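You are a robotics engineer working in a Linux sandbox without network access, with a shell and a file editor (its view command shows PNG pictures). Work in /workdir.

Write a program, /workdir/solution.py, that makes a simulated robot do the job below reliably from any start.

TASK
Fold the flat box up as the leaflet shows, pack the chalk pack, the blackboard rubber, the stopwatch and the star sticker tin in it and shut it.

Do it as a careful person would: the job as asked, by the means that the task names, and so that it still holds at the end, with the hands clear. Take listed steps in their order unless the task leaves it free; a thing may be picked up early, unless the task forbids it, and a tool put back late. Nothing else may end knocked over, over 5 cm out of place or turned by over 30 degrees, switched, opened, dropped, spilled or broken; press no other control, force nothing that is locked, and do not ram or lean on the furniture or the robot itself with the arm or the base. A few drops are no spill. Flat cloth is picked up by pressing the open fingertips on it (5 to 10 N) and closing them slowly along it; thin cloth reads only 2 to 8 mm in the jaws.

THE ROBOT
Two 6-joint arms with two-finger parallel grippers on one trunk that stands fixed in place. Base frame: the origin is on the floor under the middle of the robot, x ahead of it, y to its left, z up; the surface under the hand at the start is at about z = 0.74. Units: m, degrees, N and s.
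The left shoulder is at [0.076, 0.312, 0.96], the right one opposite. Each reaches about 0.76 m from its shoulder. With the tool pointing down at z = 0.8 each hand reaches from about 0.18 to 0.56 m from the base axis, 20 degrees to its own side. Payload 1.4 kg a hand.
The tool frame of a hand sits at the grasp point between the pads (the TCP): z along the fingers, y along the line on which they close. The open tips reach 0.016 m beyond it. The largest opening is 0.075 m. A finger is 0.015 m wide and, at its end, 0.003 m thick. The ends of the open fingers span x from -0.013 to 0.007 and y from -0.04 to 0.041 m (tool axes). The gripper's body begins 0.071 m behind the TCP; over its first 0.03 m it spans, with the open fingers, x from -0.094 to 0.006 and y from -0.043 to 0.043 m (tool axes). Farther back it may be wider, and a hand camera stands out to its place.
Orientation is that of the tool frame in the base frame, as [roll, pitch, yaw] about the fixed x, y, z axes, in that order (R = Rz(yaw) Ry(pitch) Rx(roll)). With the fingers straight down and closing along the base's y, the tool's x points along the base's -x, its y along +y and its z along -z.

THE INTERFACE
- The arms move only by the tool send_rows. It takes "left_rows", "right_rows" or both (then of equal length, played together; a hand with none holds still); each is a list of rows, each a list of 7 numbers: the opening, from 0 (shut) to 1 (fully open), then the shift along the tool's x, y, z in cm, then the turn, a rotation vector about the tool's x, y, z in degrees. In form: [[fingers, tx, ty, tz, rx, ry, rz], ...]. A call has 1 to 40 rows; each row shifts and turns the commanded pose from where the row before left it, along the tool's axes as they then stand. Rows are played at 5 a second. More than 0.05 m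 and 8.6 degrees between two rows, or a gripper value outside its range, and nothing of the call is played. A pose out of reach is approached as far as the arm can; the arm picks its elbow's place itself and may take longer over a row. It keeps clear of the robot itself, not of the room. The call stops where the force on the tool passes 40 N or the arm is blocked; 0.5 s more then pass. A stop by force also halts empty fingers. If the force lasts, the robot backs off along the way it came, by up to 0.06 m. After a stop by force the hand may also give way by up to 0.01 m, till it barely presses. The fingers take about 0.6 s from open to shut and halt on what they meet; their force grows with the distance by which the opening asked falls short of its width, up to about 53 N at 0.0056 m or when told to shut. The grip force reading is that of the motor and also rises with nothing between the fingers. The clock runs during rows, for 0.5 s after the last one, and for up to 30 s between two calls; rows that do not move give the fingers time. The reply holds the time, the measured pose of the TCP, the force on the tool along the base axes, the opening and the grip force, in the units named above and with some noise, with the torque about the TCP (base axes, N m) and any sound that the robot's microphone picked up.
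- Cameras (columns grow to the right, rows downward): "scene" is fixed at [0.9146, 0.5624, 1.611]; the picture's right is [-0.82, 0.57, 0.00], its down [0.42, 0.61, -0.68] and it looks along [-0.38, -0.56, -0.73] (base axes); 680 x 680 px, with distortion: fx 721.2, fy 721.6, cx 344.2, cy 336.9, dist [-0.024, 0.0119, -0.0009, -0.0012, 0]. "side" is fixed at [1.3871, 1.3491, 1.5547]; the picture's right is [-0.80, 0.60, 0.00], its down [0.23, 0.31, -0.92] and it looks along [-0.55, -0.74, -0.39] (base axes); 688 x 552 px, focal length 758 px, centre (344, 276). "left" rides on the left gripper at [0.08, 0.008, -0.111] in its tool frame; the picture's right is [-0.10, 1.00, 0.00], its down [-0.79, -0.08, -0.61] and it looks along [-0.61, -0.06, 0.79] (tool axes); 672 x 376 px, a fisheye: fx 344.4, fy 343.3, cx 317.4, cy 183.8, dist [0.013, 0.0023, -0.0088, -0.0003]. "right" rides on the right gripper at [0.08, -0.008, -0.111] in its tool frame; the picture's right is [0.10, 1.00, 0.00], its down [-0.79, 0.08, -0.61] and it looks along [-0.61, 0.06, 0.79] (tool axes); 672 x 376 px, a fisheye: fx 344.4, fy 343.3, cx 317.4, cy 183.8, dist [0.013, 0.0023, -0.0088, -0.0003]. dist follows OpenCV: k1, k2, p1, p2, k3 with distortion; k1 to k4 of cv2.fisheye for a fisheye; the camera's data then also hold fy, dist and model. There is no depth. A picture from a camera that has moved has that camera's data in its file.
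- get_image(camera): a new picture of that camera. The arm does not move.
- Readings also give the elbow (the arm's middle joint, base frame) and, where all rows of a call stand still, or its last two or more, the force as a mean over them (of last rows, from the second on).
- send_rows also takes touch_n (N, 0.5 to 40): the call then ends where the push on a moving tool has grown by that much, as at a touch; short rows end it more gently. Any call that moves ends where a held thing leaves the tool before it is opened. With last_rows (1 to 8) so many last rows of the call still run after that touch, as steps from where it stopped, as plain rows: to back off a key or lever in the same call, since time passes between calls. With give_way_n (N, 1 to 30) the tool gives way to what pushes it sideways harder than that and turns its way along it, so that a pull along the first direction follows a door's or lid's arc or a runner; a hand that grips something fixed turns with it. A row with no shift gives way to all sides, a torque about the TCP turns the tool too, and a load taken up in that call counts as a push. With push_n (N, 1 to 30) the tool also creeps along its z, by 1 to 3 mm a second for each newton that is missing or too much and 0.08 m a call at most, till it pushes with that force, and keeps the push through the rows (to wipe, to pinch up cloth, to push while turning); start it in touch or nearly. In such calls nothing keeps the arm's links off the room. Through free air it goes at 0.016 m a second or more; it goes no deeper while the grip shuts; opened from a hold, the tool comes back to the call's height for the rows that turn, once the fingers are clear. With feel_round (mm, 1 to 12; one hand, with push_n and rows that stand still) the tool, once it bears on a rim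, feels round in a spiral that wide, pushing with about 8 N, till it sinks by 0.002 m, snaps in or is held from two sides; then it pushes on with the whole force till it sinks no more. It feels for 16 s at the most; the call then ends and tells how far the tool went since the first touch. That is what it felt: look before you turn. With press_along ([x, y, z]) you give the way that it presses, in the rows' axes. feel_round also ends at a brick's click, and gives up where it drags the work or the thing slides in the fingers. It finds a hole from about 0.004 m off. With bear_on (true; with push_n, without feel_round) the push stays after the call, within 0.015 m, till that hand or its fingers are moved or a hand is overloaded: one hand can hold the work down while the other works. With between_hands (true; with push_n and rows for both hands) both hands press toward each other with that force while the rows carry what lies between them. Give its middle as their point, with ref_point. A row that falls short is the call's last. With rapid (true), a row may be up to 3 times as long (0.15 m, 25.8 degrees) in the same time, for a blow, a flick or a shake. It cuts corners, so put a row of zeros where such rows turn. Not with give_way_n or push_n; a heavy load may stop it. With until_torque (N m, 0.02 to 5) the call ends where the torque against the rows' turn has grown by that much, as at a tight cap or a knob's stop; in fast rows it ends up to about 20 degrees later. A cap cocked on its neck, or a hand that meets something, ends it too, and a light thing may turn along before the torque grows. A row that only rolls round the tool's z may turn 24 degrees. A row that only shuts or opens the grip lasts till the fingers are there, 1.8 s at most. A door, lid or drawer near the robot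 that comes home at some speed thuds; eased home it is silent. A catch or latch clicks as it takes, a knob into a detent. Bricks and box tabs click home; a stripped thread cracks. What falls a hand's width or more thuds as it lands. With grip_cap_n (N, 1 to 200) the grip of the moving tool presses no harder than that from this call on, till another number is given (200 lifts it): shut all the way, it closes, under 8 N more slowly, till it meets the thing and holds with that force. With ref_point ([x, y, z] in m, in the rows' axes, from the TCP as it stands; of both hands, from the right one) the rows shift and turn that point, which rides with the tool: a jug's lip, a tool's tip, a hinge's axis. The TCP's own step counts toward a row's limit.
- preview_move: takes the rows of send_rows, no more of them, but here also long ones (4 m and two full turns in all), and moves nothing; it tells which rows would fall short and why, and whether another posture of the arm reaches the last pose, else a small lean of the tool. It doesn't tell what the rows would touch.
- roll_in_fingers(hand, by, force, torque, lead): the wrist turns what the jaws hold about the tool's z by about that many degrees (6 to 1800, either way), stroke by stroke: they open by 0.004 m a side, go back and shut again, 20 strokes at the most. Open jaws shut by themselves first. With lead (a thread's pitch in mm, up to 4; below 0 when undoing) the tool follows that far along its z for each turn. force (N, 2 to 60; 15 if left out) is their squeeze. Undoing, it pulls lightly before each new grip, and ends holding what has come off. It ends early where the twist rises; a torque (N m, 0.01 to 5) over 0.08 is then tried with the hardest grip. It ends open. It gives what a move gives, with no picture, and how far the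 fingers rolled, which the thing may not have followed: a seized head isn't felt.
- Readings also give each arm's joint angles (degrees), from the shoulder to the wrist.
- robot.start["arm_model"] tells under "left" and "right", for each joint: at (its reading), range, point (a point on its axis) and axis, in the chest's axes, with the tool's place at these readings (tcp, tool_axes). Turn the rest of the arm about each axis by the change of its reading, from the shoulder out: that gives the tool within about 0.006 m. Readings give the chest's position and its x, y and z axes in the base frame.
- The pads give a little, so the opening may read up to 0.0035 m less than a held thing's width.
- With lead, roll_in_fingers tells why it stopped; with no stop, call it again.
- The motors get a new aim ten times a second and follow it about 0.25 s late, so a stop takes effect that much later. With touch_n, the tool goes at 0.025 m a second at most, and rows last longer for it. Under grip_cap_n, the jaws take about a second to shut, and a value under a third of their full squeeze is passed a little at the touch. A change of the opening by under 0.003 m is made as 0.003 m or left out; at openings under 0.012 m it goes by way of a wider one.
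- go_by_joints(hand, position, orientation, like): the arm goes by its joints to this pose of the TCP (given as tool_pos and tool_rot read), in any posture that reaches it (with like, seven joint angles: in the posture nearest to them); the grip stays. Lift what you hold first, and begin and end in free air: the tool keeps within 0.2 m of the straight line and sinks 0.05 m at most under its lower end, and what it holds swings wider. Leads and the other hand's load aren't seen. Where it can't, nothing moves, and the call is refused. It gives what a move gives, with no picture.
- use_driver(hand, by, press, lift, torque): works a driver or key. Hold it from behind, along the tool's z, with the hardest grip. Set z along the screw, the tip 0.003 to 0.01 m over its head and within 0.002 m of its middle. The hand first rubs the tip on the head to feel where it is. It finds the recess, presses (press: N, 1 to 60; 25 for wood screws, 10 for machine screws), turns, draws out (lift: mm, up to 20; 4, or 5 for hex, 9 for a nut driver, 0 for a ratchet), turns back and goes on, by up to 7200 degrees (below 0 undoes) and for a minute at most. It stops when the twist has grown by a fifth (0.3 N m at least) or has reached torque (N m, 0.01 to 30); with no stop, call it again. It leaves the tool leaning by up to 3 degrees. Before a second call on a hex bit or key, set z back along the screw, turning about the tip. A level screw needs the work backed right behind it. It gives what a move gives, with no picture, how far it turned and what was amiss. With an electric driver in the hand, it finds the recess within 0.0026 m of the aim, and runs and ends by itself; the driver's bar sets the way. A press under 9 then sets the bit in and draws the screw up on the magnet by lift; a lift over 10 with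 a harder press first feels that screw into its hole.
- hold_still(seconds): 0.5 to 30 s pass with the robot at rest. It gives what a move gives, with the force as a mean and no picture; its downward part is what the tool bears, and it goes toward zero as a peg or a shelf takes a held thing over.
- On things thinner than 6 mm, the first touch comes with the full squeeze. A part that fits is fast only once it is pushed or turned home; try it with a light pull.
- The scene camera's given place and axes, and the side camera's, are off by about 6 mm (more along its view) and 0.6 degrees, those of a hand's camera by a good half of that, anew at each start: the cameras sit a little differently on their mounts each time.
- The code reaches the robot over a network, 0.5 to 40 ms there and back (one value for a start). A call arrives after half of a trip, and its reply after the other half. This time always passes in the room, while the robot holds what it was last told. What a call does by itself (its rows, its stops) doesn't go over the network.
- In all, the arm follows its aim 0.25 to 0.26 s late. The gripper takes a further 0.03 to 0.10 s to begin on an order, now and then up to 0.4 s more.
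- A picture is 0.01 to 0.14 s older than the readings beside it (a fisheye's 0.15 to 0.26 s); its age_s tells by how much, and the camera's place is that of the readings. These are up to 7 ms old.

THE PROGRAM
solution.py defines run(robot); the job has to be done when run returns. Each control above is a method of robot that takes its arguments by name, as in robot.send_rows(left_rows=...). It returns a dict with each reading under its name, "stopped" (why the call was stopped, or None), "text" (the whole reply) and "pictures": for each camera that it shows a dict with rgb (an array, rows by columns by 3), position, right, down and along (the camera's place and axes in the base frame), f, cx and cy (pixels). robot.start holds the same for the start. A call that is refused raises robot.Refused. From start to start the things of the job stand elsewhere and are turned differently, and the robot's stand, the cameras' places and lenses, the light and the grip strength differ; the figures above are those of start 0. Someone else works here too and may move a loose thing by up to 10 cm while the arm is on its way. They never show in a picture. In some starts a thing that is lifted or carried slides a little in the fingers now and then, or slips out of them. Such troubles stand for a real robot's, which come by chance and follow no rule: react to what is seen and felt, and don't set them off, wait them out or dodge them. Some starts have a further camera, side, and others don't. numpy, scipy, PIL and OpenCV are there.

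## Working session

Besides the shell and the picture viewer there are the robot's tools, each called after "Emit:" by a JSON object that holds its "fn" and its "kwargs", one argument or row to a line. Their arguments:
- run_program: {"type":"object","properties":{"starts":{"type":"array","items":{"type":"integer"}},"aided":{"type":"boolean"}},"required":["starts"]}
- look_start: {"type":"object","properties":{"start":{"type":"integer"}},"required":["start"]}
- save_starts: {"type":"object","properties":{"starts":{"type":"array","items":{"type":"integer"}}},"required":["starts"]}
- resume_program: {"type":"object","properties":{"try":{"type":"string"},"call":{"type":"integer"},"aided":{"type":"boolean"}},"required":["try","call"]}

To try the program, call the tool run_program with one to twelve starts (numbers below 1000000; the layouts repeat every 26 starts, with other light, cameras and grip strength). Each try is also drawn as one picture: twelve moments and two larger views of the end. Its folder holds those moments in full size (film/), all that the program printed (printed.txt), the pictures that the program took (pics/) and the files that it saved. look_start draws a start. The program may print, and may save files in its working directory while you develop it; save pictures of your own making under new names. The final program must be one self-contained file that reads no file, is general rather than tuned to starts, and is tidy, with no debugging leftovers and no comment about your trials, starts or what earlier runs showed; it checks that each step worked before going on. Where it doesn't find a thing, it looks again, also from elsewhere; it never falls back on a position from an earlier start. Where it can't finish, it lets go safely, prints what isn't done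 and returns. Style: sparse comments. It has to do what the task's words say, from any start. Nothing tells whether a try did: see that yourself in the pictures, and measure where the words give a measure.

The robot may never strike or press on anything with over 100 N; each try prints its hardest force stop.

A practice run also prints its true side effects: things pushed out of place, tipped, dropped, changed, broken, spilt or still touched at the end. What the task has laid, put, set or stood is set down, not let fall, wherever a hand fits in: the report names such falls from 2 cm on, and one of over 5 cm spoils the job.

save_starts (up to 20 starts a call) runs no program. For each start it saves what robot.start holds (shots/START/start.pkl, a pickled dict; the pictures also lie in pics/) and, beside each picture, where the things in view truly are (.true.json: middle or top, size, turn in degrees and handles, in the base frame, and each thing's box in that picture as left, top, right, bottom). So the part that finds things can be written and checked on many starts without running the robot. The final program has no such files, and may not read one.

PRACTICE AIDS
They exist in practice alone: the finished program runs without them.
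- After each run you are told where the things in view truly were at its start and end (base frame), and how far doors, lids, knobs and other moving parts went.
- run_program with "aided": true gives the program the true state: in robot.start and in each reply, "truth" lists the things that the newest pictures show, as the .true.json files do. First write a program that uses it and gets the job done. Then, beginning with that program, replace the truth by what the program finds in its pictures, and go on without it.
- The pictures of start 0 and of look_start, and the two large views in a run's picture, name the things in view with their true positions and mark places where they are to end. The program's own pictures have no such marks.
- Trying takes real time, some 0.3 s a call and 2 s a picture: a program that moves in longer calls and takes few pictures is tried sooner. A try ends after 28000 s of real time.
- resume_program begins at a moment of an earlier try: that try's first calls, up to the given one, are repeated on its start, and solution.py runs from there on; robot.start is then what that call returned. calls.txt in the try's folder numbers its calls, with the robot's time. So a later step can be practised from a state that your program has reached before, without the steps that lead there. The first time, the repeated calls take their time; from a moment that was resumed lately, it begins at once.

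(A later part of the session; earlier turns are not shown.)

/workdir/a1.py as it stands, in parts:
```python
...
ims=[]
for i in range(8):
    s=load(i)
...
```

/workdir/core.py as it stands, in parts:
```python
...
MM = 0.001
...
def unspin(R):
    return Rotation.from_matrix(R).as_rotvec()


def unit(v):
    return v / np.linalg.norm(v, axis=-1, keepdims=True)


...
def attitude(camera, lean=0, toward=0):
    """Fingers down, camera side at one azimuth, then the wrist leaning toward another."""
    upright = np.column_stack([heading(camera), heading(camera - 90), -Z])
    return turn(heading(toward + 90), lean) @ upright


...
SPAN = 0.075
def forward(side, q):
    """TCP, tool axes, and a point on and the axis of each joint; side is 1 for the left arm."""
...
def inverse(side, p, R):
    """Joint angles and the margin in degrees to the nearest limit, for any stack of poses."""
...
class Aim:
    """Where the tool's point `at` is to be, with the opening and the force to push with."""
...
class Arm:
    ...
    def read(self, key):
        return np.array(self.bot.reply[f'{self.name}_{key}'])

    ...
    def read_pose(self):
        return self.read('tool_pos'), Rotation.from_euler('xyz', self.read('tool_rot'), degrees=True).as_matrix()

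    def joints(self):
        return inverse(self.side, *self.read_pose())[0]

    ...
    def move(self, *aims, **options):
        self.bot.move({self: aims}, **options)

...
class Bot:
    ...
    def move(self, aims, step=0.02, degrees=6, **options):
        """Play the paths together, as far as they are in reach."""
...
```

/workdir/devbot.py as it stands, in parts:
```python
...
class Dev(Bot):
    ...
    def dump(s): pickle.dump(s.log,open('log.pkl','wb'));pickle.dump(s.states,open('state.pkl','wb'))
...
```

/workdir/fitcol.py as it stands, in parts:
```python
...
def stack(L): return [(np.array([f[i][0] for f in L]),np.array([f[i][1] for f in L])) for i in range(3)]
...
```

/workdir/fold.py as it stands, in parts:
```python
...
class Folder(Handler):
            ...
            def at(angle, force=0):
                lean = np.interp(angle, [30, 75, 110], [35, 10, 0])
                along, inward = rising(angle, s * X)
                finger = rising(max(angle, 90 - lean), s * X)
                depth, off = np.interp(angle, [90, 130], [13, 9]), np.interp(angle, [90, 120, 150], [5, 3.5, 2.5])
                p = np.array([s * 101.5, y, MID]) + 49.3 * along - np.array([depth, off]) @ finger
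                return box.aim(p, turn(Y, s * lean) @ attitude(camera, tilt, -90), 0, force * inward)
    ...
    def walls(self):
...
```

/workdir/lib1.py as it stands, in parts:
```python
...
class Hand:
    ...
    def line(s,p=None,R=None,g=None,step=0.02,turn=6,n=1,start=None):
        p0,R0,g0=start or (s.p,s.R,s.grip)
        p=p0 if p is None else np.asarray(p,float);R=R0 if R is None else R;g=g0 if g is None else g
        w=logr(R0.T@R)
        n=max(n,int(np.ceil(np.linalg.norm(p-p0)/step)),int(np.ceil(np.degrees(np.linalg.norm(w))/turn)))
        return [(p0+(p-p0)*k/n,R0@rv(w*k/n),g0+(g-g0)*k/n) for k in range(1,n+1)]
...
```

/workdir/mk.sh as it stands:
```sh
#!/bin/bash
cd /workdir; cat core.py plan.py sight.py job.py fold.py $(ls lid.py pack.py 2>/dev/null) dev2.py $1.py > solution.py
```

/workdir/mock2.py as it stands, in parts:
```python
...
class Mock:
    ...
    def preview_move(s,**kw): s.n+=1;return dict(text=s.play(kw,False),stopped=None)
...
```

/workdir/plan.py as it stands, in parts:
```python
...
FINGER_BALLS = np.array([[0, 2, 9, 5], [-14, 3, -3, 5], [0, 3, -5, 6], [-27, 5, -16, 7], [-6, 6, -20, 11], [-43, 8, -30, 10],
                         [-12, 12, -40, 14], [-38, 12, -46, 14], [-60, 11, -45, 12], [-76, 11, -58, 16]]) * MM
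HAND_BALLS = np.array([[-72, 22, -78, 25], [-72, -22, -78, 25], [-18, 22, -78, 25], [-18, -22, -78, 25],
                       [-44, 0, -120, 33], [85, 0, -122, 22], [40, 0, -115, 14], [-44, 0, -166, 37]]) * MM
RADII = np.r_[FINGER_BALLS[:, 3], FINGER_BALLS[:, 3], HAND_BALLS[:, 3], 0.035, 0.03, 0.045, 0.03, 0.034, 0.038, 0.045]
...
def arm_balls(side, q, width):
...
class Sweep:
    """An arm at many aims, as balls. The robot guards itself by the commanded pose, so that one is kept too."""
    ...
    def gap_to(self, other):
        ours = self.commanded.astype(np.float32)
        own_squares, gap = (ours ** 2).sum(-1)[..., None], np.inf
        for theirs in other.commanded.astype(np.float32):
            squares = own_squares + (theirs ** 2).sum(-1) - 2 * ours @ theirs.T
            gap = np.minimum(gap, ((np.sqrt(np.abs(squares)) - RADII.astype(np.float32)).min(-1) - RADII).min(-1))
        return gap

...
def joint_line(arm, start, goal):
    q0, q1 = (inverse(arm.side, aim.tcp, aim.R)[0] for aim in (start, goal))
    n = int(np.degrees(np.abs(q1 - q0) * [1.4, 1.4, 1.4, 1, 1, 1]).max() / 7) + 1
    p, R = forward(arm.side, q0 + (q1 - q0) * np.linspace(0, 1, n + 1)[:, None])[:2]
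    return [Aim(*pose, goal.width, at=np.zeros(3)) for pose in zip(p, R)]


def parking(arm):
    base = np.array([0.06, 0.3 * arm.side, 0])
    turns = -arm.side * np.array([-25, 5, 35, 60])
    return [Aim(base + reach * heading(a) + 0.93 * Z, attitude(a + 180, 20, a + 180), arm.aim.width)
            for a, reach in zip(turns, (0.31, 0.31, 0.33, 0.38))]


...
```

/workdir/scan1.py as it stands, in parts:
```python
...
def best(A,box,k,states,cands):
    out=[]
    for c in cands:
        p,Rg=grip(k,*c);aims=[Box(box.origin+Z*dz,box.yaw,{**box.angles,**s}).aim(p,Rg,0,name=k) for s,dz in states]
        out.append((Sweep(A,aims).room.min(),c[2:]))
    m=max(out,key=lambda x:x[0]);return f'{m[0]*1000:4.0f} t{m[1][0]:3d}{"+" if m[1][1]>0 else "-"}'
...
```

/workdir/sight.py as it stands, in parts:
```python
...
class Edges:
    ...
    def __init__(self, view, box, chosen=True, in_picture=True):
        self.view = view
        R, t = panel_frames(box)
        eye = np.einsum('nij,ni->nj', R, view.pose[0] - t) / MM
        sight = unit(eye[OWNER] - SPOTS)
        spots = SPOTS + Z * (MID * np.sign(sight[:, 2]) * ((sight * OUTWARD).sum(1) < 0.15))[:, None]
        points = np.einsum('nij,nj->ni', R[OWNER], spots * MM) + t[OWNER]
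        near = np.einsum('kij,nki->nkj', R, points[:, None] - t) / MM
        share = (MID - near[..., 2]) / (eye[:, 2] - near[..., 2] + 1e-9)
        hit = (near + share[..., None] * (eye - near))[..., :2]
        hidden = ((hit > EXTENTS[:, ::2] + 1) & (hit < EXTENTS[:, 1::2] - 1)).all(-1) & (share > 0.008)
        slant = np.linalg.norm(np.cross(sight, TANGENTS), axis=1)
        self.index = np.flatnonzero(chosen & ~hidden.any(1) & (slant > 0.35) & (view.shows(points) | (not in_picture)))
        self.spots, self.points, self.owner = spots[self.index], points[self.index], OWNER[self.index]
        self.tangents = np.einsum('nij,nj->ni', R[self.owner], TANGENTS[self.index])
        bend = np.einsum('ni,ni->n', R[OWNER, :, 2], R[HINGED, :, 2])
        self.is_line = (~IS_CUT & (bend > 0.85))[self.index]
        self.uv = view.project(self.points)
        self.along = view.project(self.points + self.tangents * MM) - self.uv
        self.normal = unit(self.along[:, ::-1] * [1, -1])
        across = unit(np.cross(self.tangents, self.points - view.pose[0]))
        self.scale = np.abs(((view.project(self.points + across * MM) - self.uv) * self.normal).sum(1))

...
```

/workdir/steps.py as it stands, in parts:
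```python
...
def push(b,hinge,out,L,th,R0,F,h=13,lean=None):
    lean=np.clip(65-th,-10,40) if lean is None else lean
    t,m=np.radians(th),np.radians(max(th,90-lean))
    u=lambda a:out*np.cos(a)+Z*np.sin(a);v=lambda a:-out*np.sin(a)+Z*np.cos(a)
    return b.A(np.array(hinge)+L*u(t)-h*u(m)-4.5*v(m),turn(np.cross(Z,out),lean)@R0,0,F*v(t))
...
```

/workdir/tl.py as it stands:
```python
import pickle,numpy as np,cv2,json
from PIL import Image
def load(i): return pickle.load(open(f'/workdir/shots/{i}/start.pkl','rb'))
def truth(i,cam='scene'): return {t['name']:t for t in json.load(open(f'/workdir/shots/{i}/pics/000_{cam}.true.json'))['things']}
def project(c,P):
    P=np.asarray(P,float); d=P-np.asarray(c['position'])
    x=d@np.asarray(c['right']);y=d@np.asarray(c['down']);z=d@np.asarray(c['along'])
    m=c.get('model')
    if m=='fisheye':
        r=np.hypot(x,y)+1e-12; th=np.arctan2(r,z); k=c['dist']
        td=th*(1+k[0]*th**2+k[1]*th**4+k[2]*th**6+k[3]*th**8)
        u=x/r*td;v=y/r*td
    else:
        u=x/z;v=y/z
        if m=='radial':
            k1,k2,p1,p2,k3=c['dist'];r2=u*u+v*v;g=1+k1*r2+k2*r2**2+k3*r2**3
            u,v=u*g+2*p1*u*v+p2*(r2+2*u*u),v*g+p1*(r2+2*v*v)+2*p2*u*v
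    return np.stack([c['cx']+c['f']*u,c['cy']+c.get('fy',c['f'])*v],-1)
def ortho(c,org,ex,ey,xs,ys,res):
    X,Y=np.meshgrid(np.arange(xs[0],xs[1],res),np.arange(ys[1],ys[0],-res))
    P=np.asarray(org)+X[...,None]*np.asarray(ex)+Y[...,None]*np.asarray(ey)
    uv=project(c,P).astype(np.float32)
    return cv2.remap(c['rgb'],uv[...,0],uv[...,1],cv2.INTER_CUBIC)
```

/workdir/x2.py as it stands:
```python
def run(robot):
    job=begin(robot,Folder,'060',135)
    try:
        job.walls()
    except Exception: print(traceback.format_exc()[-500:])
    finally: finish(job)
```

```bash
cd /workdir && sed -i 's/traceback.format_exc()\[-500:\]/err()/' x2.py && cat >> dev2.py <<'E'
def err():
    e=sys.exc_info()[1]
    return repr(e) if isinstance(e,GiveUp) else '\n'.join(l for l in traceback.format_exc().split('\n') if '^^' not in l and '~~' not in l)[-500:]
E
grep -v "^    \(left\|right\) [-0-9]" runs/062_start14/printed.txt | head -52 | cut -c1-170
```

```text
folding up the right side at (384,-133,225)
  look v3 s0.87 #166 t240 d(-1,5)-0 Rs=84/87 RF=-8/-13 RB=-9/-13
  look v2 s0.86 #183 t258 d(-2,5)+0 RF=-7/-13
  look v3 s0.81 #214 t317 d(-2,5)-0 Rs=87/90 RF=-8/-25 RB=-9/-25
folding up the left side at (380,-156,225)
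  look v3 s0.82 #245 t376 d(-1,4)-0 Ls=84/85 LF=-7/-3 RF=-8/-25 LB=-7/-3 RB=-7/-25
    right hand would fall short: row 27: the arm would meet the other arm; short by 0.019 m and 5.0 degrees gap 35 room [64, 33] ['(71,51,77,10,107,-27)', '(26,46,65,71,8
    right hand would fall short: row 1: the arm would meet the other arm; short by 0.018 m and 5.0 degrees gap 35 room [64, 33] ['(71,51,77,10,107,-27)', '(26,46,65,71,89
  look v3 s0.78 #263 t397 d(0,5)+0 Ls=86/85 Rs=85/90 RF=-8/-25 LB=-7/-3 RB=-7/-25
folding in the right front ear at (375,-162,226)
  look v5 s0.84 #304 t483 d(-1,4)-0 RF=82/82 RB=-6/-25
folding in the left front ear at (375,-163,226)
    left hand would fall short: row 6: the arm would meet the other arm; short by 0.004 m and 0.0 degrees gap 31 room [2, 62] ['(69,71,33,87,85,-23)', '(38,39,84,57,88,-5
  look v3 s0.81 #338 t552 d(0,5)-0 LF=80/80 LB=-6/-3 RB=-6/-20
folding in the right back ear at (377,-153,229)
  look v3 s0.85 #366 t617 d(-1,4)-0 RB=90/91
folding in the left back ear at (375,-154,229)
  look v4 s0.86 #401 t686 d(-1,4)-0 LB=-2/-3
  look v4 s0.84 #436 t762 d(-1,3)+0 LB=92/92
starting the front wall at (376,-155,229)
  look v3 s0.84 #464 t797 d(-1,5)-0 Rs=84/89 F=22/21
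locking the front wall at (375,-155,228)
    stopped in row 2 (left hand): the held thing left the tool; the commanded pose is now the measured one
  look v3 s0.80 #516 t845 d(-3,4)-0 F=49/51 T=53/33 I=34/52
  look v5 s0.77 #593 t914 d(1,5)+1 Ls=85/81 LF=90/80 RF=91/83 F=45/51 T=81/25 I=145/31
  look v3 s0.74 #612 t937 d(2,4)+0 Ls=85/82 LF=91/80 RF=91/82 F=45/39 T=83/27 I=146/35
  look v3 s0.75 #623 t950 d(3,5)+0 LF=90/80 RF=92/82 F=44/39 T=83/26 I=147/34
    the box has moved
    left hand would fall short: row 16: the arm would meet the robot's body; short by 0.018 m and 0.0 degrees gap 91 room [28, 78] ['(80,43,64,66,91,73)', '(-26,-1,113,47
  look v4 s0.68 #646 t988 d(2,4)+0 LF=90/80 RF=92/82 F=83/39 T=83/26 I=158/34
    left hand would fall short: row 5: the arm would meet the robot's body; short by 0.006 m and 3.0 degrees gap 119 room [12, 78] ['(76,43,67,64,91,45)', '(-26,-1,113,47
    left hand would fall short: row 1: the arm would meet the robot's body; short by 0.006 m and 3.0 degrees gap 119 room [12, 78] ['(76,43,67,64,91,45)', '(-26,-1,113,47
  look v3 s0.72 #656 t996 d(2,4)+0 LF=90/80 RF=92/82 F=83/39 T=85/26 I=161/34
  look v3 s0.74 #675 t1014 d(0,3)+0 LF=91/80 RF=93/82 F=81/31 T=85/32 I=160/56
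  look v3 s0.72 #694 t1028 d(-1,3)+0 LF=92/80 RF=93/82 F=82/26 T=85/30 I=160/54
    right hand would fall short: 1 is at the shoulder); short by 0.011 m and 0.0 degrees gap 41 room [43, 13] ['(58,52,59,66,91,-80)', '(2,56,63,81,66,56)']
    right hand would fall short: 1 is at the shoulder); short by 0.021 m and 2.0 degrees gap 367 room [78, -13] ['(6,-1,113,46,91,-1)', '(2,56,63,81,66,56)']
    right hand would fall short: 1 is at the shoulder); short by 0.037 m and 5.0 degrees gap 367 room [78, -13] ['(6,-1,113,46,91,-1)', '(2,56,63,81,66,56)']
    right hand would fall short: 1 is at the shoulder); short by 0.022 m and 2.0 degrees gap 367 room [78, -13] ['(6,-1,113,46,91,-1)', '(2,56,63,81,66,56)']
  look v3 s0.71 #765 t1079 d(2,5)+0 Ls=87/82 LF=90/80 RF=90/82 F=81/17 T=82/32 I=106/46
t wall', self.fold_front, lambda now: now['front'] > 85 and now['inner'] > 80,
    ~~~~~~~~~~~~^^^^^^^^^^^^^^^^^^^^^^^^^^^^^^^^^^^^^^^^^^^^^^^^^^^^^^^^^^^^^^^^^^^^^^^^^^^^^^^^^^^^^^^^^^^^^^^^
                 {'front': 35, 'inner': 30}, FOLDING_PLACE)
                 ^^^^^^^^^^^^^^^^^^^^^^^^^^^^^^^^^^^^^^^^^^
  File "solution.py", line 1708, in achieve2
    return achieve(s,what,*a,**k)
  File "solution.py", line 1411, in achieve
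    raise GiveUp(what)
<run_path>.GiveUp: locking the front wall
```

```bash
cd /workdir
cat > x3.py <<'E'
def run(robot):
    bot=Bot(robot);rng=np.random.default_rng(5);data=[];t0=time.time();arms=bot.left,bot.right
    def rnd(arm,near):
        while True:
            p=np.r_[rng.uniform([.15,-.4],[.55,.3]),.745+rng.uniform(0,1)**2*.22]
            if near is not None: p[:2]=near[:2]+rng.normal(0,.13,2)
            a=Aim(p,attitude(rng.uniform(0,360),rng.uniform(0,48),rng.uniform(0,360)),rng.choice([0,0,.04,.075]))
            if inverse(arm.side,a.tcp,a.R)[1]>4 and Sweep(arm,[a]).room[0]>.02: return a
    def Q(arm,a): return inverse(arm.side,a.tcp,a.R)[0]
    def rows(arm,qs,w):
        p,R=arm.read_pose();out=[]
        for q in qs:
            p1,R1=forward(arm.side,q)[:2];out.append([w/SPAN,*(100*R.T@(p1-p)).tolist(),*np.degrees(unspin(R.T@R1)).tolist()]);p,R=p1,R1
        return out
    def sw(arm,qs,w): return Sweep(arm,[Aim(*forward(arm.side,q)[:2],w,at=0*Z) for q in qs])
    home={a:a.joints() for a in arms}
    for a in arms: a.move(*joint_line(a,a.aim,parking(a)[0])[1:],step=.045,degrees=8)
    for a in arms: home[a]=a.q;a.read_pose=(lambda c:lambda:c)(a.command)
    while time.time()-t0<1500 and len(data)<3600:
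        A,B=arms if rng.random()<.5 else arms[::-1];kind='arm' if rng.random()<.68 else 'body'
        if kind=='arm':
            a=rnd(A,None);b=rnd(B,a.p);qa,qb=Q(A,a),Q(B,b);wa,wb=a.width,b.width
            if Sweep(B,[b]).gap_to(Sweep(A,[a]))[0]>-.02: continue
            c=rnd(B,b.p);qc=Q(B,c);SA=sw(A,[qa],wa)
            if Sweep(B,[c]).gap_to(SA)[0]<.05: continue
            T=np.linspace(0,1,41);line=qc+(qb-qc)*T[:,None];S=sw(B,line,wb);g=S.gap_to(SA)
            i=np.argmax(g<.055)-1;j=np.argmax(g<-.03) or 40
            if S.room[:j+1].min()<.02: continue
        else:
            qa,wa=home[A],.075;c=rnd(B,None);qc=Q(B,c);wb=c.width;SA=sw(A,[qa],wa)
            b=Aim(np.r_[rng.uniform([.02,-.42],[.25,.42]),.75+rng.uniform(0,1)**2*.25],attitude(rng.uniform(0,360),rng.uniform(0,48),rng.uniform(0,360)),wb)
            if inverse(B.side,b.tcp,b.R)[1]<3: continue
            qb=Q(B,b);T=np.linspace(0,1,41);line=qc+(qb-qc)*T[:,None];S=sw(B,line,wb);g=S.room
            if g.min()>.005 or S.gap_to(SA).min()<.04: continue
            i=max(np.argmax(g<.06)-1,0);j=np.argmax(g<-.04) or 40
        fine=line[i]+(line[j]-line[i])*np.linspace(0,1,30)[:,None];k=np.linspace(0,1,11)[1:,None]
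        LA=np.r_[home[A]+(qa-home[A])*k,[qa]*30];LB=np.r_[home[B]+(line[i]-home[B])*k,fine]
        SA2,SB2=sw(A,LA[:10],wa),sw(B,LB[:10],wb)
        if min(SA2.room.min(),SB2.room.min())<.005 or min(sw(B,LB[m:m+1],wb).gap_to(sw(A,LA[m:m+1],wa))[0] for m in range(3,10))<.03: continue
        try: text=robot.preview_move(**{A.name+'_rows':rows(A,LA,wa),B.name+'_rows':rows(B,LB,wb)})['text']
        except robot.Refused as e: continue
        data.append(dict(kind=kind,A=A.side,LA=LA,LB=LB,wa=wa,wb=wb,text=text))
    pickle.dump(data,open('col.pkl','wb'));print(len(data),time.time()-t0)
    for d in data[:4]: print(d['kind'],d['text'][:300])
E
./mk.sh x3
```

```text
(no output)
```

Emit:
{"fn": "run_program", "kwargs": {
  "starts": [14],
  "aided": true
}}

```text
start 14: the program ran to its end; ended at 342 s after 3604 calls; force stops 0; side effects: none; picture: runs/063_start14/film.png
truly, at the start (base frame, m): flat box middle [0.364, -0.112, 0.741], turned -132.0 degrees; chalk pack middle [0.488, 0.113, 0.754], turned 51.0 degrees; flat box inside top [0.366, -0.113, 0.743], turned -132.0 degrees; blackboard rubber middle [0.558, 0.051, 0.754], turned 44.0 degrees; stopwatch middle [0.563, 0.197, 0.753], turned 58.0 degrees; star sticker tin middle [0.633, 0.132, 0.753], turned 33.0 degrees; flat box front wall middle [0.282, -0.038, 0.741], turned to -0.0 degrees (shut 90.0, open 0.0); flat box right side middle [0.28, -0.206, 0.741], turned to 0.0 degrees (shut 90.0, open 0.0); flat box wall top middle [0.261, -0.019, 0.741], turned to -0.0 degrees (shut 90.0, open 0.0); flat box left front ear middle [0.365, 0.057, 0.741], turned to -0.0 degrees (shut 90.0, open 0.0); flat box right front ear middle [0.196, -0.131, 0.741], turned to -0.0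 degrees (shut 90.0, open 0.0); flat box inner wall middle [0.241, -0.001, 0.741], turned to -0.0 degrees (shut 90.0, open 0.0); flat box back wall middle [0.447, -0.187, 0.741], turned to -0.0 degrees (shut 90.0, open 0.0); flat box left side middle [0.449, -0.018, 0.741], turned to 0.0 degrees (shut 90.0, open 0.0); flat box right back ear middle [0.362, -0.28, 0.741], turned to 0.0 degrees (shut 90.0, open 0.0); desk things tray middle [0.558, 0.119, 0.746], turned 48.0 degrees
truly, at the end (base frame, m): flat box middle [0.364, -0.112, 0.741], turned -132.0 degrees; chalk pack middle [0.488, 0.113, 0.754], turned 51.0 degrees; flat box inside top [0.366, -0.113, 0.743], turned -132.0 degrees; blackboard rubber middle [0.558, 0.051, 0.754], turned 44.0 degrees; stopwatch middle [0.563, 0.197, 0.753], turned 58.0 degrees; star sticker tin middle [0.633, 0.132, 0.753], turned 33.0 degrees; flat box right lid wing middle [0.451, -0.346, 0.741], turned to 0.0 degrees (shut 90.0, open 0.0); flat box right back ear middle [0.362, -0.28, 0.741], turned to 0.0 degrees (shut 90.0, open 0.0); flat box right side middle [0.28, -0.206, 0.741], turned to 0.0 degrees (shut 90.0, open 0.0); flat box lid middle [0.526, -0.258, 0.741], turned to 0.0 degrees (shut 90.0, open 0.0); flat box back wall middle [0.447, -0.187, 0.741], turned to -0.0 degrees (shut 90.0, open 0.0); flat box lid flap middle [0.601, -0.326, 0.741], turned to 0.0 degrees (shut 90.0, open 0.0); flat box right front ear middle [0.196, -0.131, 0.741], turned to -0.0 degrees (shut 90.0, open 0.0); flat box left front ear middle [0.365, 0.057, 0.741], turned to -0.0 degrees (shut 90.0, open 0.0); flat box left lid wing middle [0.606, -0.174, 0.741], turned to 0.0 degrees (shut 90.0, open 0.0); desk things tray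 middle [0.558, 0.119, 0.746], turned 48.0 degrees
truly, parts that move: flat box front wall turns from 90 (shut) to 0 (open) degrees: -0 at the start, -0 to -0 on the way, -0 at the end; flat box right side turns from 90 (shut) to 0 (open) degrees: 0 at the start, 0 to 0 on the way, 0 at the end; flat box wall top turns from 90 (shut) to 0 (open) degrees: -0 at the start, -0 to -0 on the way, -0 at the end; flat box left front ear turns from 90 (shut) to 0 (open) degrees: -0 at the start, -0 to -0 on the way, -0 at the end; flat box right front ear turns from 90 (shut) to 0 (open) degrees: -0 at the start, -0 to -0 on the way, -0 at the end; flat box inner wall turns from 90 (shut) to 0 (open) degrees: -0 at the start, -0 to -0 on the way, -0 at the end; flat box back wall turns from 90 (shut) to 0 (open) degrees: -0 at the start, -0 to -0 on the way, -0 at the end; flat box left side turns from 90 (shut) to 0 (open) degrees: 0 at the start, 0 to 0 on the way, 0 at the end
3600 1153.61975979805
body every row is in reach
body right hand would fall short: row 31, 32, 33, 34, 35, 36, 37, 38, 39, 40 (row 31: the arm would meet the robot's body; short by 0.005 m and 2.0 degrees; no clear posture reaches the last pose from here)
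arm left hand would fall short: row 29, 30, 31, 32, 33, 34, 35, 36, 37, 38, 39, 40 (row 29: the arm would meet the other arm; short by 0.004 m and 1.0 degrees; another posture of the arm reaches the last pose)
body left hand would fall short: row 39, 40 (row 39: the arm would meet the robot's body; short by 0.014 m and 2.0 degrees; no clear posture reaches the last pose from here; it does with the tool turned by [-27.0, 4.0, 13.0] degrees about the base axes)
```

```bash
cd /workdir && cat > fitcol2.py <<'E'
import pickle,collections,sys
exec(''.join(open(f'/workdir/{f}.py').read() for f in('core','plan')))
np.set_printoptions(suppress=True,linewidth=170,precision=1)
D=pickle.load(open('runs/063_start14/col.pkl','rb'));C=collections.Counter();arm=[];body=[];free=[]
for d in D:
    m=re.findall(r'(left|right) hand would fall short: row (\d+)[^(]*\(row \d+: ([^;]*);',d['text'])
    if not m: C[d['kind'],'none']+=1;free.append(d);continue
    h,r,why=min(m,key=lambda x:int(x[1]));r=int(r);C[d['kind'],why[:40],r>11]+=1
    if r<=11: continue
    qb=(d['LB'][r-1]+d['LB'][r-2])/2;qa=d['LA'][-1]
    if 'other arm' in why: arm.append((qa,qb,d['wa'],d['wb']) if d['A']==1 else(qb,qa,d['wb'],d['wa']))
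    elif 'body' in why: body.append((qb,d['wb'],-d['A']))
QL,QR,WL,WR=map(np.array,zip(*arm));QB,WB,SB=map(np.array,zip(*body))
if __name__=='__main__':
    print(C)
    a,b=arm_balls(1,QL,WL),arm_balls(-1,QR,WR);g=np.linalg.norm(a[:,:,None]-b[:,None],axis=-1)-RADII[:,None]-RADII
    G=g.reshape(len(g),-1);gm=G.min(1)*1000;print(len(gm),gm.mean(),gm.std(),np.percentile(gm,[1,5,25,50,75,95,99,100]))
    i,j=np.unravel_index(G.argmin(1),g.shape[1:])
    for k in range(len(RADII)):
        s=(i==k)|(j==k)
        if s.sum()>8: print(k,s.sum(),gm[s].mean().round(),gm[s].std().round(),end=' | ')
    print()
    for s in(1,-1):
        q,w=QB[SB==s],WB[SB==s];B=arm_balls(s,q,w);x,y,z=np.moveaxis(B,-1,0)
        beam=np.hypot(np.maximum(x-.164,0),np.maximum(z-.852,0));post=np.hypot(np.maximum(np.hypot(x-.06,np.abs(y)-.3)-.052,0),np.maximum(z-.99,0))
        r=(np.minimum(beam,post)-RADII)[:,:30].min(1)*1000-5;print(s,len(r),np.percentile(r,[1,5,25,50,75,95,99,100]))
E
python fitcol2.py; python -c "
from tl import load
s=load(14);print([k for k in s]);print({k:v for k,v in s['arm_model'].items() if k not in('left','right')});print(s['arm_model']['left'].keys() if isinstance(s['arm_model']['left'],dict) else '')"
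```

```text
Counter({('body', "the arm would meet the robot's body", True): 2364, ('arm', 'the arm would meet the other arm', True): 990, ('body', 'none'): 120, ('arm', 'none'): 108, ('body', 'the arm would meet the other arm', True): 9, ('arm', "the arm would meet the robot's body", False): 4, ('arm', 'the arm would meet the other arm', False): 3, ('body', "the arm would meet the robot's body", False): 2})
999 -0.6960041039183211 14.842744879781316 [-27.9 -21.2  -9.2  -2.1   5.2  23.6  48.8 118.8]
0 11 -1.0 13.0 | 6 16 -5.0 15.0 | 9 67 -3.0 15.0 | 10 9 2.0 11.0 | 16 12 -5.0 17.0 | 17 13 -7.0 13.0 | 18 12 -13.0 7.0 | 19 66 -1.0 12.0 | 20 106 -2.0 17.0 | 21 87 1.0 15.0 | 22 44 0.0 15.0 | 23 34 -5.0 16.0 | 24 19 -11.0 13.0 | 25 140 -12.0 11.0 | 26 20 -10.0 6.0 | 27 99 -3.0 9.0 | 28 614 0.0 11.0 | 29 159 1.0 16.0 | 30 190 7.0 14.0 | 31 41 2.0 7.0 | 32 37 -5.0 12.0 | 33 24 33.0 27.0 | 34 19 34.0 29.0 | 
1 1214 [-22.2 -12.9  -3.9   4.4  12.5  25.5  30.2 110. ]
-1 1150 [-26.4 -14.8  -4.    4.3  13.7  26.2  29.7  62.9]
['stopped', 'text', 'time_s', 'left_tool_pos', 'left_tool_rot', 'left_ft_force', 'left_torque', 'left_grip_width', 'left_gripper_force', 'left_joint angles', 'left_elbow', 'right_tool_pos', 'right_tool_rot', 'right_ft_force', 'right_torque', 'right_grip_width', 'right_gripper_force', 'right_joint angles', 'right_elbow', 'chest position', 'chest axes', 'pictures', 'arm_model']
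{}
dict_keys(['at', 'range', 'point', 'axis', 'slides', 'tcp', 'tool_axes'])
```

```bash
cd /workdir && cat > fitcol3.py <<'E'
exec(open('fitcol2.py').read().split("if __name__")[0])
rng=np.random.default_rng(0)
# frames: 0,1 fingers, 2 hand, 3 wrist link, 4 forearm, 5 upper arm ; y mirrored by side
def frames(side,q,w):
    p,R,J,A=forward(side,q);M=R*np.array([1,side,1]);ac=A[:,1];y=R[:,:,1]*w[:,None]/2
    def link(a,b): e=unit(J[:,b]-J[:,a]);return np.stack([e,side*ac,np.cross(e,ac)],-1),J[:,a]
    F=[(R,p+y),(R*[1,-1,1],p-y),(M,p),link(3,4),link(2,3),link(1,2)]
    return np.stack([f[0] for f in F],1),np.stack([f[1] for f in F],1)
F0=FINGER_BALLS/MM
P=[[2,*h] for h in HAND_BALLS/MM]+[[3,74,0,-69,35],[3,37,0,-62,30],[3,0,0,0,45],[3,74,0,0,30]]+[[4,x,0,0,r] for x,r in((0,45),(60,38),(125,34),(190,30))]+[[5,x,0,0,40] for x in(0,90,180)]
P=np.array(P,float)
fr=[]
for d in free:
    for r in(20,25,30,35,39):
        fr.append((d['LA'][-1],d['LB'][r],d['wa'],d['wb']) if d['A']==1 else(d['LB'][r],d['LA'][-1],d['wb'],d['wa']))
fl,frr,fwl,fwr=map(np.array,zip(*fr));nA=len(QL)
FL,FR=frames(1,np.r_[QL,fl],np.r_[WL,fwl]),frames(-1,np.r_[QR,frr],np.r_[WR,fwr])
Bq=[frames(s,QB[SB==s],WB[SB==s]) for s in(1,-1)];FB=[np.concatenate([Bq[0][k],Bq[1][k]]) for k in(0,1)];sb=np.r_[np.ones((SB==1).sum()),-np.ones((SB==-1).sum())]
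def allb(P): return np.r_[np.c_[np.zeros(10),F0],np.c_[np.ones(10),F0],P]
def place(F,B): k=B[:,0].astype(int);return (F[1][:,k]/MM+np.einsum('nkij,kj->nki',F[0][:,k],B[:,1:4])).astype(np.float32)
def bodyd(c,b):
    x,y,z=np.moveaxis(c,-1,0)
    beam=np.sqrt(np.maximum(x-b[0],0)**2+np.maximum(z-b[1],0)**2+np.maximum(np.abs(y)-b[2],0)**2)-b[7]
    post=np.hypot(np.maximum(np.hypot(x-b[3],np.abs(y)-b[4])-b[5],0),np.maximum(z-b[6],0))-b[7]
    return np.minimum(beam,post)
def ev(P,b,jac=True):
    B=allb(P);a,c=place(FL,B),place(FR,B);r=B[:,4].astype(np.float32)
    g=np.sqrt(np.abs((a*a).sum(-1)[:,:,None]+(c*c).sum(-1)[:,None]-2*a@np.swapaxes(c,1,2)))-r[:,None]-r
    i,j=np.unravel_index(g.reshape(len(g),-1).argmin(1),g.shape[1:]);n=np.arange(len(g));ga=g[n,i,j]-b[8]
    cb=place(FB,B).astype(float);h=bodyd(cb,b)-r;h[:,B[:,0]==5]=1e3;k=h.argmin(1);m=np.arange(len(h));gb=h[m,k]
    act=np.r_[np.ones(nA),ga[nA:]<0,np.ones(len(gb))];res=np.r_[ga,gb]*act
    if not jac: return res
    J=np.zeros((len(ga),len(B),4));u=unit(a[n,i]-c[n,j])
    np.add.at(J,(n,i),np.c_[np.einsum('nij,ni->nj',FL[0][n,B[i,0].astype(int)],u),-np.ones(len(n))]);np.add.at(J,(n,j),np.c_[np.einsum('nij,ni->nj',FR[0][n,B[j,0].astype(int)],-u),-np.ones(len(n))])
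    K=np.zeros((len(gb),len(B),4));x=cb[m,k];d0=bodyd(x,b);u=np.stack([(bodyd(x+e*.1,b)-d0)/.1 for e in np.eye(3)],1)
    K[m,k]=np.c_[np.einsum('nij,ni->nj',FB[0][m,B[k,0].astype(int)],u),-np.ones(len(m))]
    Jb=np.r_[np.tile(-np.eye(9)[8],(len(ga),1)),np.stack([(bodyd(x,b+e*.1)-d0)/.1 for e in np.eye(9)],1)]
    return res,np.c_[np.r_[J,K][:,20:].reshape(len(res),-1),Jb]*act[:,None],(i,j,k,a[n,i],c[n,j],x)
W=np.r_[np.ones(len(FL[0])),.5*np.ones(len(sb))]
def cost(res): return (W*np.sqrt(9+res**2*np.where(res>0,2,1))).sum()
def fit(P,b,its):
    P=P.copy()
    for _ in range(its):
        res,J,info=ev(P,b);w=W*np.where(res>0,2,1)/np.sqrt(9+res**2*np.where(res>0,2,1));H=J.T@(J*w[:,None]);d=-np.linalg.solve(H+.4*np.eye(len(H)),J.T@(w*res))
        P[:,1:]+=d[:-9].reshape(-1,4);P[:,4]=P[:,4].clip(8,60);b=b+d[-9:]
    return P,b
def rep(P,b):
    r=ev(P,b,False);print(len(P),round(cost(r)),'arm',np.percentile(r[:nA],[1,10,50,90,99,100]),'body',np.percentile(r[-len(sb):],[1,10,50,90,99,100]),flush=True)
b=np.array([164,852,450,60,300,52,990,5,0.]);rep(P,b);P,b=fit(P,b,20);rep(P,b)
for rnd in range(14):
    res,J,(i,j,k,a,c,x)=ev(P,b);B=allb(P);c0=cost(res);best=(c0,None)
    idx=np.r_[np.arange(nA),len(FL[0])+np.arange(len(sb))];p=(np.maximum(res[idx],0)**1.5*W[idx]);p/=p.sum()
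    for s in rng.choice(idx,40,p=p):
        if s<nA:
            F,kk,pt,u=(FL,i[s],a[s],unit(c[s]-a[s])) if rng.random()<.5 else(FR,j[s],c[s],unit(a[s]-c[s]));n=s
        else: n=s-len(FL[0]);F,kk,pt=FB,k[n],x[n];u=-unit(np.array([bodyd(pt+e,b)-bodyd(pt,b) for e in np.eye(3)])+1e-9)
        f=max(int(B[kk,0]),2);r=rng.uniform(10,25);new=[f,*(F[0][n,f].T@(pt+u*(B[kk,4]+res[s]-r)-F[1][n,f]/MM)),r];Q=np.r_[P,[new]];best=min(best,(cost(ev(Q,b,False)),Q),key=lambda t:t[0])
    if best[1] is not None: P,b=fit(best[1],b,6)
    if rnd%3==1: rep(P,b)
P,b=fit(P,b,15);rep(P,b);res,J,(i,j,k,*_)=ev(P,b)
for n,p in enumerate(P): print(p.round().astype(int),((i[:nA]==n+20)|(j[:nA]==n+20)).sum(),(k==n+20).sum())
print(b);pickle.dump((P,b),open('v/guard.pkl','wb'))
E
time python fitcol3.py
```

```text
19 58567 arm [-28.4 -14.5  18.3  50.5  76.2  91.6] body [-19.9  -9.9   4.2  21.4  30.2 110. ]
19 16259 arm [-17.3  -9.4  -0.7   7.9  15.7  30.1] body [-12.1  -1.8  -0.1   1.2   6.9  82.5]
21 14192 arm [-14.8  -7.4  -0.5   6.1  13.2  23. ] body [-6.8 -0.1 -0.   0.1  1.  29. ]
24 13243 arm [-12.   -5.3  -0.2   5.5  13.   17.5] body [-6.7 -0.1 -0.   0.   0.6 29.3]
27 12895 arm [-10.3  -4.9  -0.    4.6  12.5  17. ] body [-5.9 -0.1 -0.   0.   0.9 25.5]
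30 12739 arm [-9.8 -4.7  0.   4.3 10.2 17.3] body [-7.2 -0.  -0.   0.   0.9 26.8]
33 12408 arm [-10.3  -4.7  -0.2   3.5  10.1  17.7] body [-6.  -0.  -0.   0.1  0.5 26.7]
33 12366 arm [-10.5  -4.8  -0.2   3.4   9.7  18.3] body [-4.  -0.   0.   0.1  0.3 25.4]
[  2 -93  53 -60  23] 81 55
[  2 -88 -62 -62  23] 134 40
[  2   4  58 -30  23] 13 510
[  2 -14 -66 -50  23] 74 329
[   2  -33    2 -125   23] 9 24
[   2   92    1 -116   23] 87 506
[   2   38    0 -131   21] 24 0
[   2  -74   87 -136   15] 12 0
[  3  38 -21  -4  36] 94 2
[  3  59 -23 -50   8] 9 0
[ 3 73 10 60 51] 269 17
[  3  83 -12   1  32] 67 17
[  4 -11 -13  -2  60] 9 0
[  4  42 -46  42  52] 30 0
[  4 152 -16  16  33] 39 0
[  4 250   0   0  60] 197 1
[  5   1 -10   9  60] 7 0
[ 5 86 -2 -9 47] 3 0
[  5 157  13 -58  54] 4 0
[  2 -14 -14  74  23] 6 860
[ 3 47  2 66 40] 81 0
[  3  71 -28  89  19] 175 1
[  3  49 -33  47  18] 59 0
[  2  13 -61 -47  17] 36 2
[   2 -104  -27  -65   16] 36 0
[  3  98 -22  88  18] 122 0
[  3  48 -25  92  15] 57 0
[  3 123  -4  40  19] 20 0
[  3 106  20  91  15] 31 0
[  3  28 -12  94  16] 69 0
[  4 217 -13  11  42] 38 0
[  3  23 -32  64  15] 22 0
[  3 112 -16  68  19] 40 0
[ 218.8  880.7  488.3   61.2  316.1   94.8 1035.9  -23.1  -27.8]
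real	0m35.659s
user	0m41.922s
sys	0m0.286s
```

```bash
cd /workdir && python - <<'E'
s=open('fitcol3.py').read()
s=s.replace("[[3,74,0,-69,35],[3,37,0,-62,30]","[[3,74,0,69,35],[3,37,0,62,30]")
a=s.index("    beam=np.sqrt");b=s.index("    return np.minimum(beam,post)")
s=s[:a]+'''    def sd(*d): return np.sqrt(sum(np.maximum(v,0)**2 for v in d))+np.minimum(np.max(d,0),0)
    beam=sd(x-b[0],z-b[1],np.abs(y)-b[2])-b[7]
    post=sd(np.hypot(x-b[3],np.abs(y)-b[4])-b[5],z-b[6])-b[7]
'''+s[b:]
s=s.replace("d=-np.linalg.solve(H+.4*np.eye(len(H)),J.T@(w*res))","H[-1,-1]+=300;d=-np.linalg.solve(H+1.*np.eye(len(H)),J.T@(w*res))")
open('fitcol3.py','w').write(s)
E
time python fitcol3.py
```

```text
19 37833 arm [-27.9 -16.8  -2.1  15.7  30.8  50.7] body [-22.2  -9.4   4.5  21.6  30.2 110. ]
19 19782 arm [-15.1  -7.1  -0.7   5.7  14.8  23.9] body [-16.6  -9.3  -1.7   7.2  21.  101.3]
21 17187 arm [-11.3  -6.2  -0.7   4.9  12.9  21.3] body [-15.2  -7.   -1.    5.   12.6 103.2]
24 16516 arm [-10.1  -5.1  -0.5   4.4  11.7  21.6] body [-15.1  -7.   -1.    5.   12.9 103.9]
27 15913 arm [-9.6 -4.7 -0.6  4.  11.3 16.8] body [-15.2  -6.9  -0.9   4.8  12.5 103.7]
29 15804 arm [-9.5 -4.4 -0.6  4.  11.1 16.5] body [-15.2  -6.9  -0.9   4.8  12.7 103.6]
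32 15487 arm [-8.8 -4.2 -0.4  3.6  9.5 15. ] body [-15.3  -6.8  -0.9   4.7  11.9 103.6]
32 15446 arm [-8.9 -4.1 -0.4  3.5  9.7 14.8] body [-15.2  -6.8  -0.9   4.7  12.1 103.7]
[  2 -92  54 -57  17] 83 39
[  2 -89 -57 -60  17] 118 330
[  2  -1  59 -48  18] 8 175
[  2   2 -60 -55  16] 67 401
[   2  -44    1 -151   40] 74 9
[   2   94    4 -121   17] 86 317
[   2   40    6 -119   20] 28 24
[   2  -44    0 -179   39] 36 4
[ 3 82  6 64 43] 238 0
[ 3 53  2 63 42] 212 0
[ 3  8 -2  1 56] 216 4
[ 3 73  0  0 29] 0 0
[  4   6 -18  11  55] 6 0
[  4  38 -38  40  55] 31 0
[  4 141 -11  18  33] 31 0
[  4 222   3   8  55] 65 0
[  5   5 -20  12  50] 8 0
[ 5 91 -4 -1 45] 2 0
[  5 183  -7  14  50] 4 0
[  2   2 -41   2  16] 20 569
[ 2  0 39  3 17] 6 287
[   2  -90   -9 -168    8] 13 0
[   2 -100  -10  -68   12] 44 2
[  3  83 -21  83  20] 236 0
[  3  46 -27  47  12] 8 0
[  3  51 -17  85  19] 138 0
[  2 -42 -51 -24  11] 15 97
[  3 -11 -42  16  17] 28 0
[ 3 75 22 83 22] 29 0
[  3 -30 -23   9  26] 13 0
[  2 -40 -64 -60  12] 35 52
[  3  97 -23  42  13] 19 0
[ 192.8  896.6  463.8   64.8  298.6   88.6 1062.6  -40.3  -18.5]
real	0m34.220s
user	0m40.057s
sys	0m0.298s
```

```bash
cd /workdir && python - <<'E'
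s=open('fitcol3.py').read()
s=s.replace("y=R[:,:,1]*w[:,None]/2","y=R[:,:,1]*.075/2")
s=s.replace("H[-1,-1]+=300;","H[-1,-1]+=300;H[-2,-2]+=1e6;")
s=s.replace("b=np.array([164,852,450,60,300,52,990,5,0.])","b=np.array([164,852,450,60,300,52,990,5,0.])").replace("range(14):","range(8):")
open('fitcol3.py','w').write(s)
E
python fitcol3.py; cat >> fitcol3.py <<'E'
rb=res[-len(sb):];x=ev(P,b)[2][5];q=np.r_[QB[SB==1],QB[SB==-1]]
for n in np.argsort(-rb)[:14]: print(round(rb[n]),sb[n],np.degrees(q[n]).round(),k[n],x[n].round())
E
python fitcol3.py | tail -14
```

```text
19 29191 arm [-29.4 -18.6  -3.8   7.2  26.7  50.7] body [-23.6 -12.3  -3.9   4.3  21.5 107.5]
19 17323 arm [-13.9  -7.3  -1.    5.3  10.9  13.7] body [-15.7  -7.4  -1.    4.5  13.1 103.8]
20 16925 arm [-12.9  -6.7  -0.8   5.   11.1  15.1] body [-15.3  -7.2  -0.8   4.4  12.5 103.4]
23 16410 arm [-13.   -5.7  -0.6   5.   10.1  14.9] body [-15.   -7.1  -0.9   4.2  12.2 103.1]
26 16153 arm [-12.3  -5.3  -0.4   4.4  10.   15.6] body [-15.2  -7.1  -0.9   4.3  12.4 103.1]
26 16141 arm [-12.   -5.3  -0.4   4.5  10.2  15.7] body [-15.2  -7.   -0.8   4.3  12.4 103.1]
[   2 -102   28  -72    8] 45 3
[  2 -98 -34 -67   8] 44 14
[  2  -2  53 -52  13] 3 170
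[  2   1 -57 -55  10] 59 420
[   2  -45    2 -149   38] 63 6
[   2   91    5 -120   12] 78 332
[   2   42   -7 -120    8] 27 2
[   2  -44    0 -178   37] 53 2
[ 3 84  5 64 38] 274 0
[ 3 52  2 63 38] 254 0
[ 3  6 -5  2 50] 234 0
[ 3 74  0  0 30] 0 0
[  4   6 -11  10  57] 8 0
[  4  41 -43  42  48] 29 0
[  4 140  -4  21  35] 35 0
[  4 218   5   8  51] 52 0
[  5  -3 -14   6  52] 8 0
[ 5 90 -3  6 44] 2 0
[  5 190  -3  10  48] 4 0
[  2 -91 -57 -59   8] 67 304
[  3  84 -22  83  14] 204 0
[  3  60 -23  83  14] 128 0
[ 3 57 33 52 18] 3 0
[  2 -88  54 -55  12] 52 37
[  3  18 -33 -16  16] 12 0
[  3 -27 -20   3  27] 21 0
[ 156.8  856.3  428.2   65.2  298.3   51.5 1022.7    5.    -9.7]
103 1.0 [ 91.   6.  99.  74.  94. -30.] 10 [ 55.  52. 969.]
63 1.0 [ 84.  -0. 112.  60.  73. -34.] 0 [ 93.  12. 929.]
57 -1.0 [ 98.  -2. 122.  80.  91.  -4.] 25 [  64. -213. 1088.]
54 1.0 [ 96.  20.  94.  70. 102. -33.] 10 [ 55.  17. 920.]
26 1.0 [-75. -30. 135.  78.  88.  -6.] 12 [122. 365. 953.]
24 -1.0 [-29. -30. 135.  73.  76.   8.] 25 [  79. -284. 1064.]
22 -1.0 [ 78.  -4. 133.  69.  87.  25.] 0 [  24. -157.  889.]
22 1.0 [-48.  -5. 136.  67.  93. -61.] 10 [ 96. 384. 889.]
19 1.0 [ 96. -25. 143.  59.  89. -60.] 10 [ 65. 191. 885.]
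18 1.0 [-102.  -12.  139.   68.   94.   90.] 0 [ 73. 397. 885.]
18 -1.0 [ 74.  56.  59.  49. 109.  82.] 25 [ 95. 218. 893.]
18 1.0 [100.   5. 129.  36. 119. -90.] 10 [139.  27. 884.]
17 -1.0 [-48.   8. 146.  26.  89.  -6.] 25 [ 103. -374.  907.]
17 -1.0 [ 22. -16. 135.  78.  78. -12.] 10 [ 141. -279.  914.]
```

```bash
cd /workdir && python - <<'E'
s=open('fitcol3.py').read().split("b=np.array([164")[0]
s=s.replace("y=R[:,:,1]*.075/2","y=R[:,:,1]*WW[0]/2");WW=[.075]
exec(s)
P0=[[2,*h] for h in HAND_BALLS/MM]
P=np.array(P0+[[3,84,5,64,38],[3,52,2,63,38],[3,6,-5,2,50],[3,72,-22,83,14],[4,6,-11,10,57],[4,41,-43,42,48],[4,140,-4,21,35],[4,218,5,8,51],[5,90,-3,6,44]],float)
b=np.array([158,856,430,65,298,52,1023,5,-8.])
for it in range(25):
    res,J,info=ev(P,b);J[:,:32]=0;w=W*np.where(res>0,2,1)/np.sqrt(9+res**2*np.where(res>0,2,1));H=J.T@(J*w[:,None]);H[-2,-2]+=1e6;d=-np.linalg.solve(H+np.eye(len(H)),J.T@(w*res));P[:,1:]+=d[:-9].reshape(-1,4);b=b+d[-9:]
rep(P,b);print(P[8:].round(),b)
for l in open('runs/062_start14/printed.txt'):
    if 'would meet' in l:
        q=np.radians([eval(x) for x in re.findall(r"'(\(.*?\))'",l)]);out=[]
        for WW[0] in(0,.075):
            B=allb(P);a,c=place(frames(1,q[:1],None),B)[0],place(frames(-1,q[1:],None),B)[0];g=np.linalg.norm(a[:,None]-c,axis=-1)-B[:,4]-B[:,4,None]-b[8]
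            out+=[round(g.min()),np.unravel_index(g.argmin(),g.shape),round((bodyd(a,b)-B[:,4])[:-1].min()),int((bodyd(a,b)-B[:,4])[:-1].argmin())]
        print(l[40:100],np.degrees(q).round().tolist(),[tuple(map(int,o)) if isinstance(o,tuple) else o for o in out])
E
```

```text
17 20891 arm [-14.3  -7.4  -0.5  10.6  19.2  24.2] body [-19.3  -9.   -1.2   5.5  16.  106.1]
[[  3.  87.   5.  63.  44.]
 [  3.  52.   2.  60.  45.]
 [  3.   5.  -5.   1.  57.]
 [  3.  76. -30.  84.  15.]
 [  4.  -9.  -7.  -6.  62.]
 [  4.  42. -44.  41.  50.]
 [  4. 135.  -5.  23.  40.]
 [  4. 223.   2.   7.  54.]
 [  5.  80. -16.  -5.  58.]] [ 160.   853.3  429.4   61.6  295.8   51.8 1017.1    5.   -18.3]
 the arm would meet the other arm; short by 0.019 m and 5.0  [[71.0, 51.0, 77.0, 10.0, 107.0, -27.0], [26.0, 46.0, 65.0, 71.0, 89.0, -90.0]] [26, (29, 32), 67, 23, 26, (29, 32), 55, 19]
the arm would meet the other arm; short by 0.018 m and 5.0 d [[71.0, 51.0, 77.0, 10.0, 107.0, -27.0], [26.0, 46.0, 65.0, 71.0, 89.0, -90.0]] [26, (29, 32), 67, 23, 26, (29, 32), 55, 19]
he arm would meet the other arm; short by 0.004 m and 0.0 de [[69.0, 71.0, 33.0, 87.0, 85.0, -23.0], [38.0, 39.0, 84.0, 57.0, 88.0, -57.0]] [23, (35, 32), 26, 21, 23, (35, 32), -2, 16]
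the arm would meet the robot's body; short by 0.018 m and 0. [[80.0, 43.0, 64.0, 66.0, 91.0, 73.0], [-26.0, -1.0, 113.0, 47.0, 88.0, -3.0]] [19, (31, 36), 26, 0, 19, (31, 36), 21, 0]
he arm would meet the robot's body; short by 0.006 m and 3.0 [[76.0, 43.0, 67.0, 64.0, 91.0, 45.0], [-26.0, -1.0, 113.0, 47.0, 88.0, -3.0]] [43, (31, 36), 11, 0, 43, (31, 36), 8, 0]
he arm would meet the robot's body; short by 0.006 m and 3.0 [[76.0, 43.0, 67.0, 64.0, 91.0, 45.0], [-26.0, -1.0, 113.0, 47.0, 88.0, -3.0]] [43, (31, 36), 11, 0, 43, (31, 36), 8, 0]
```

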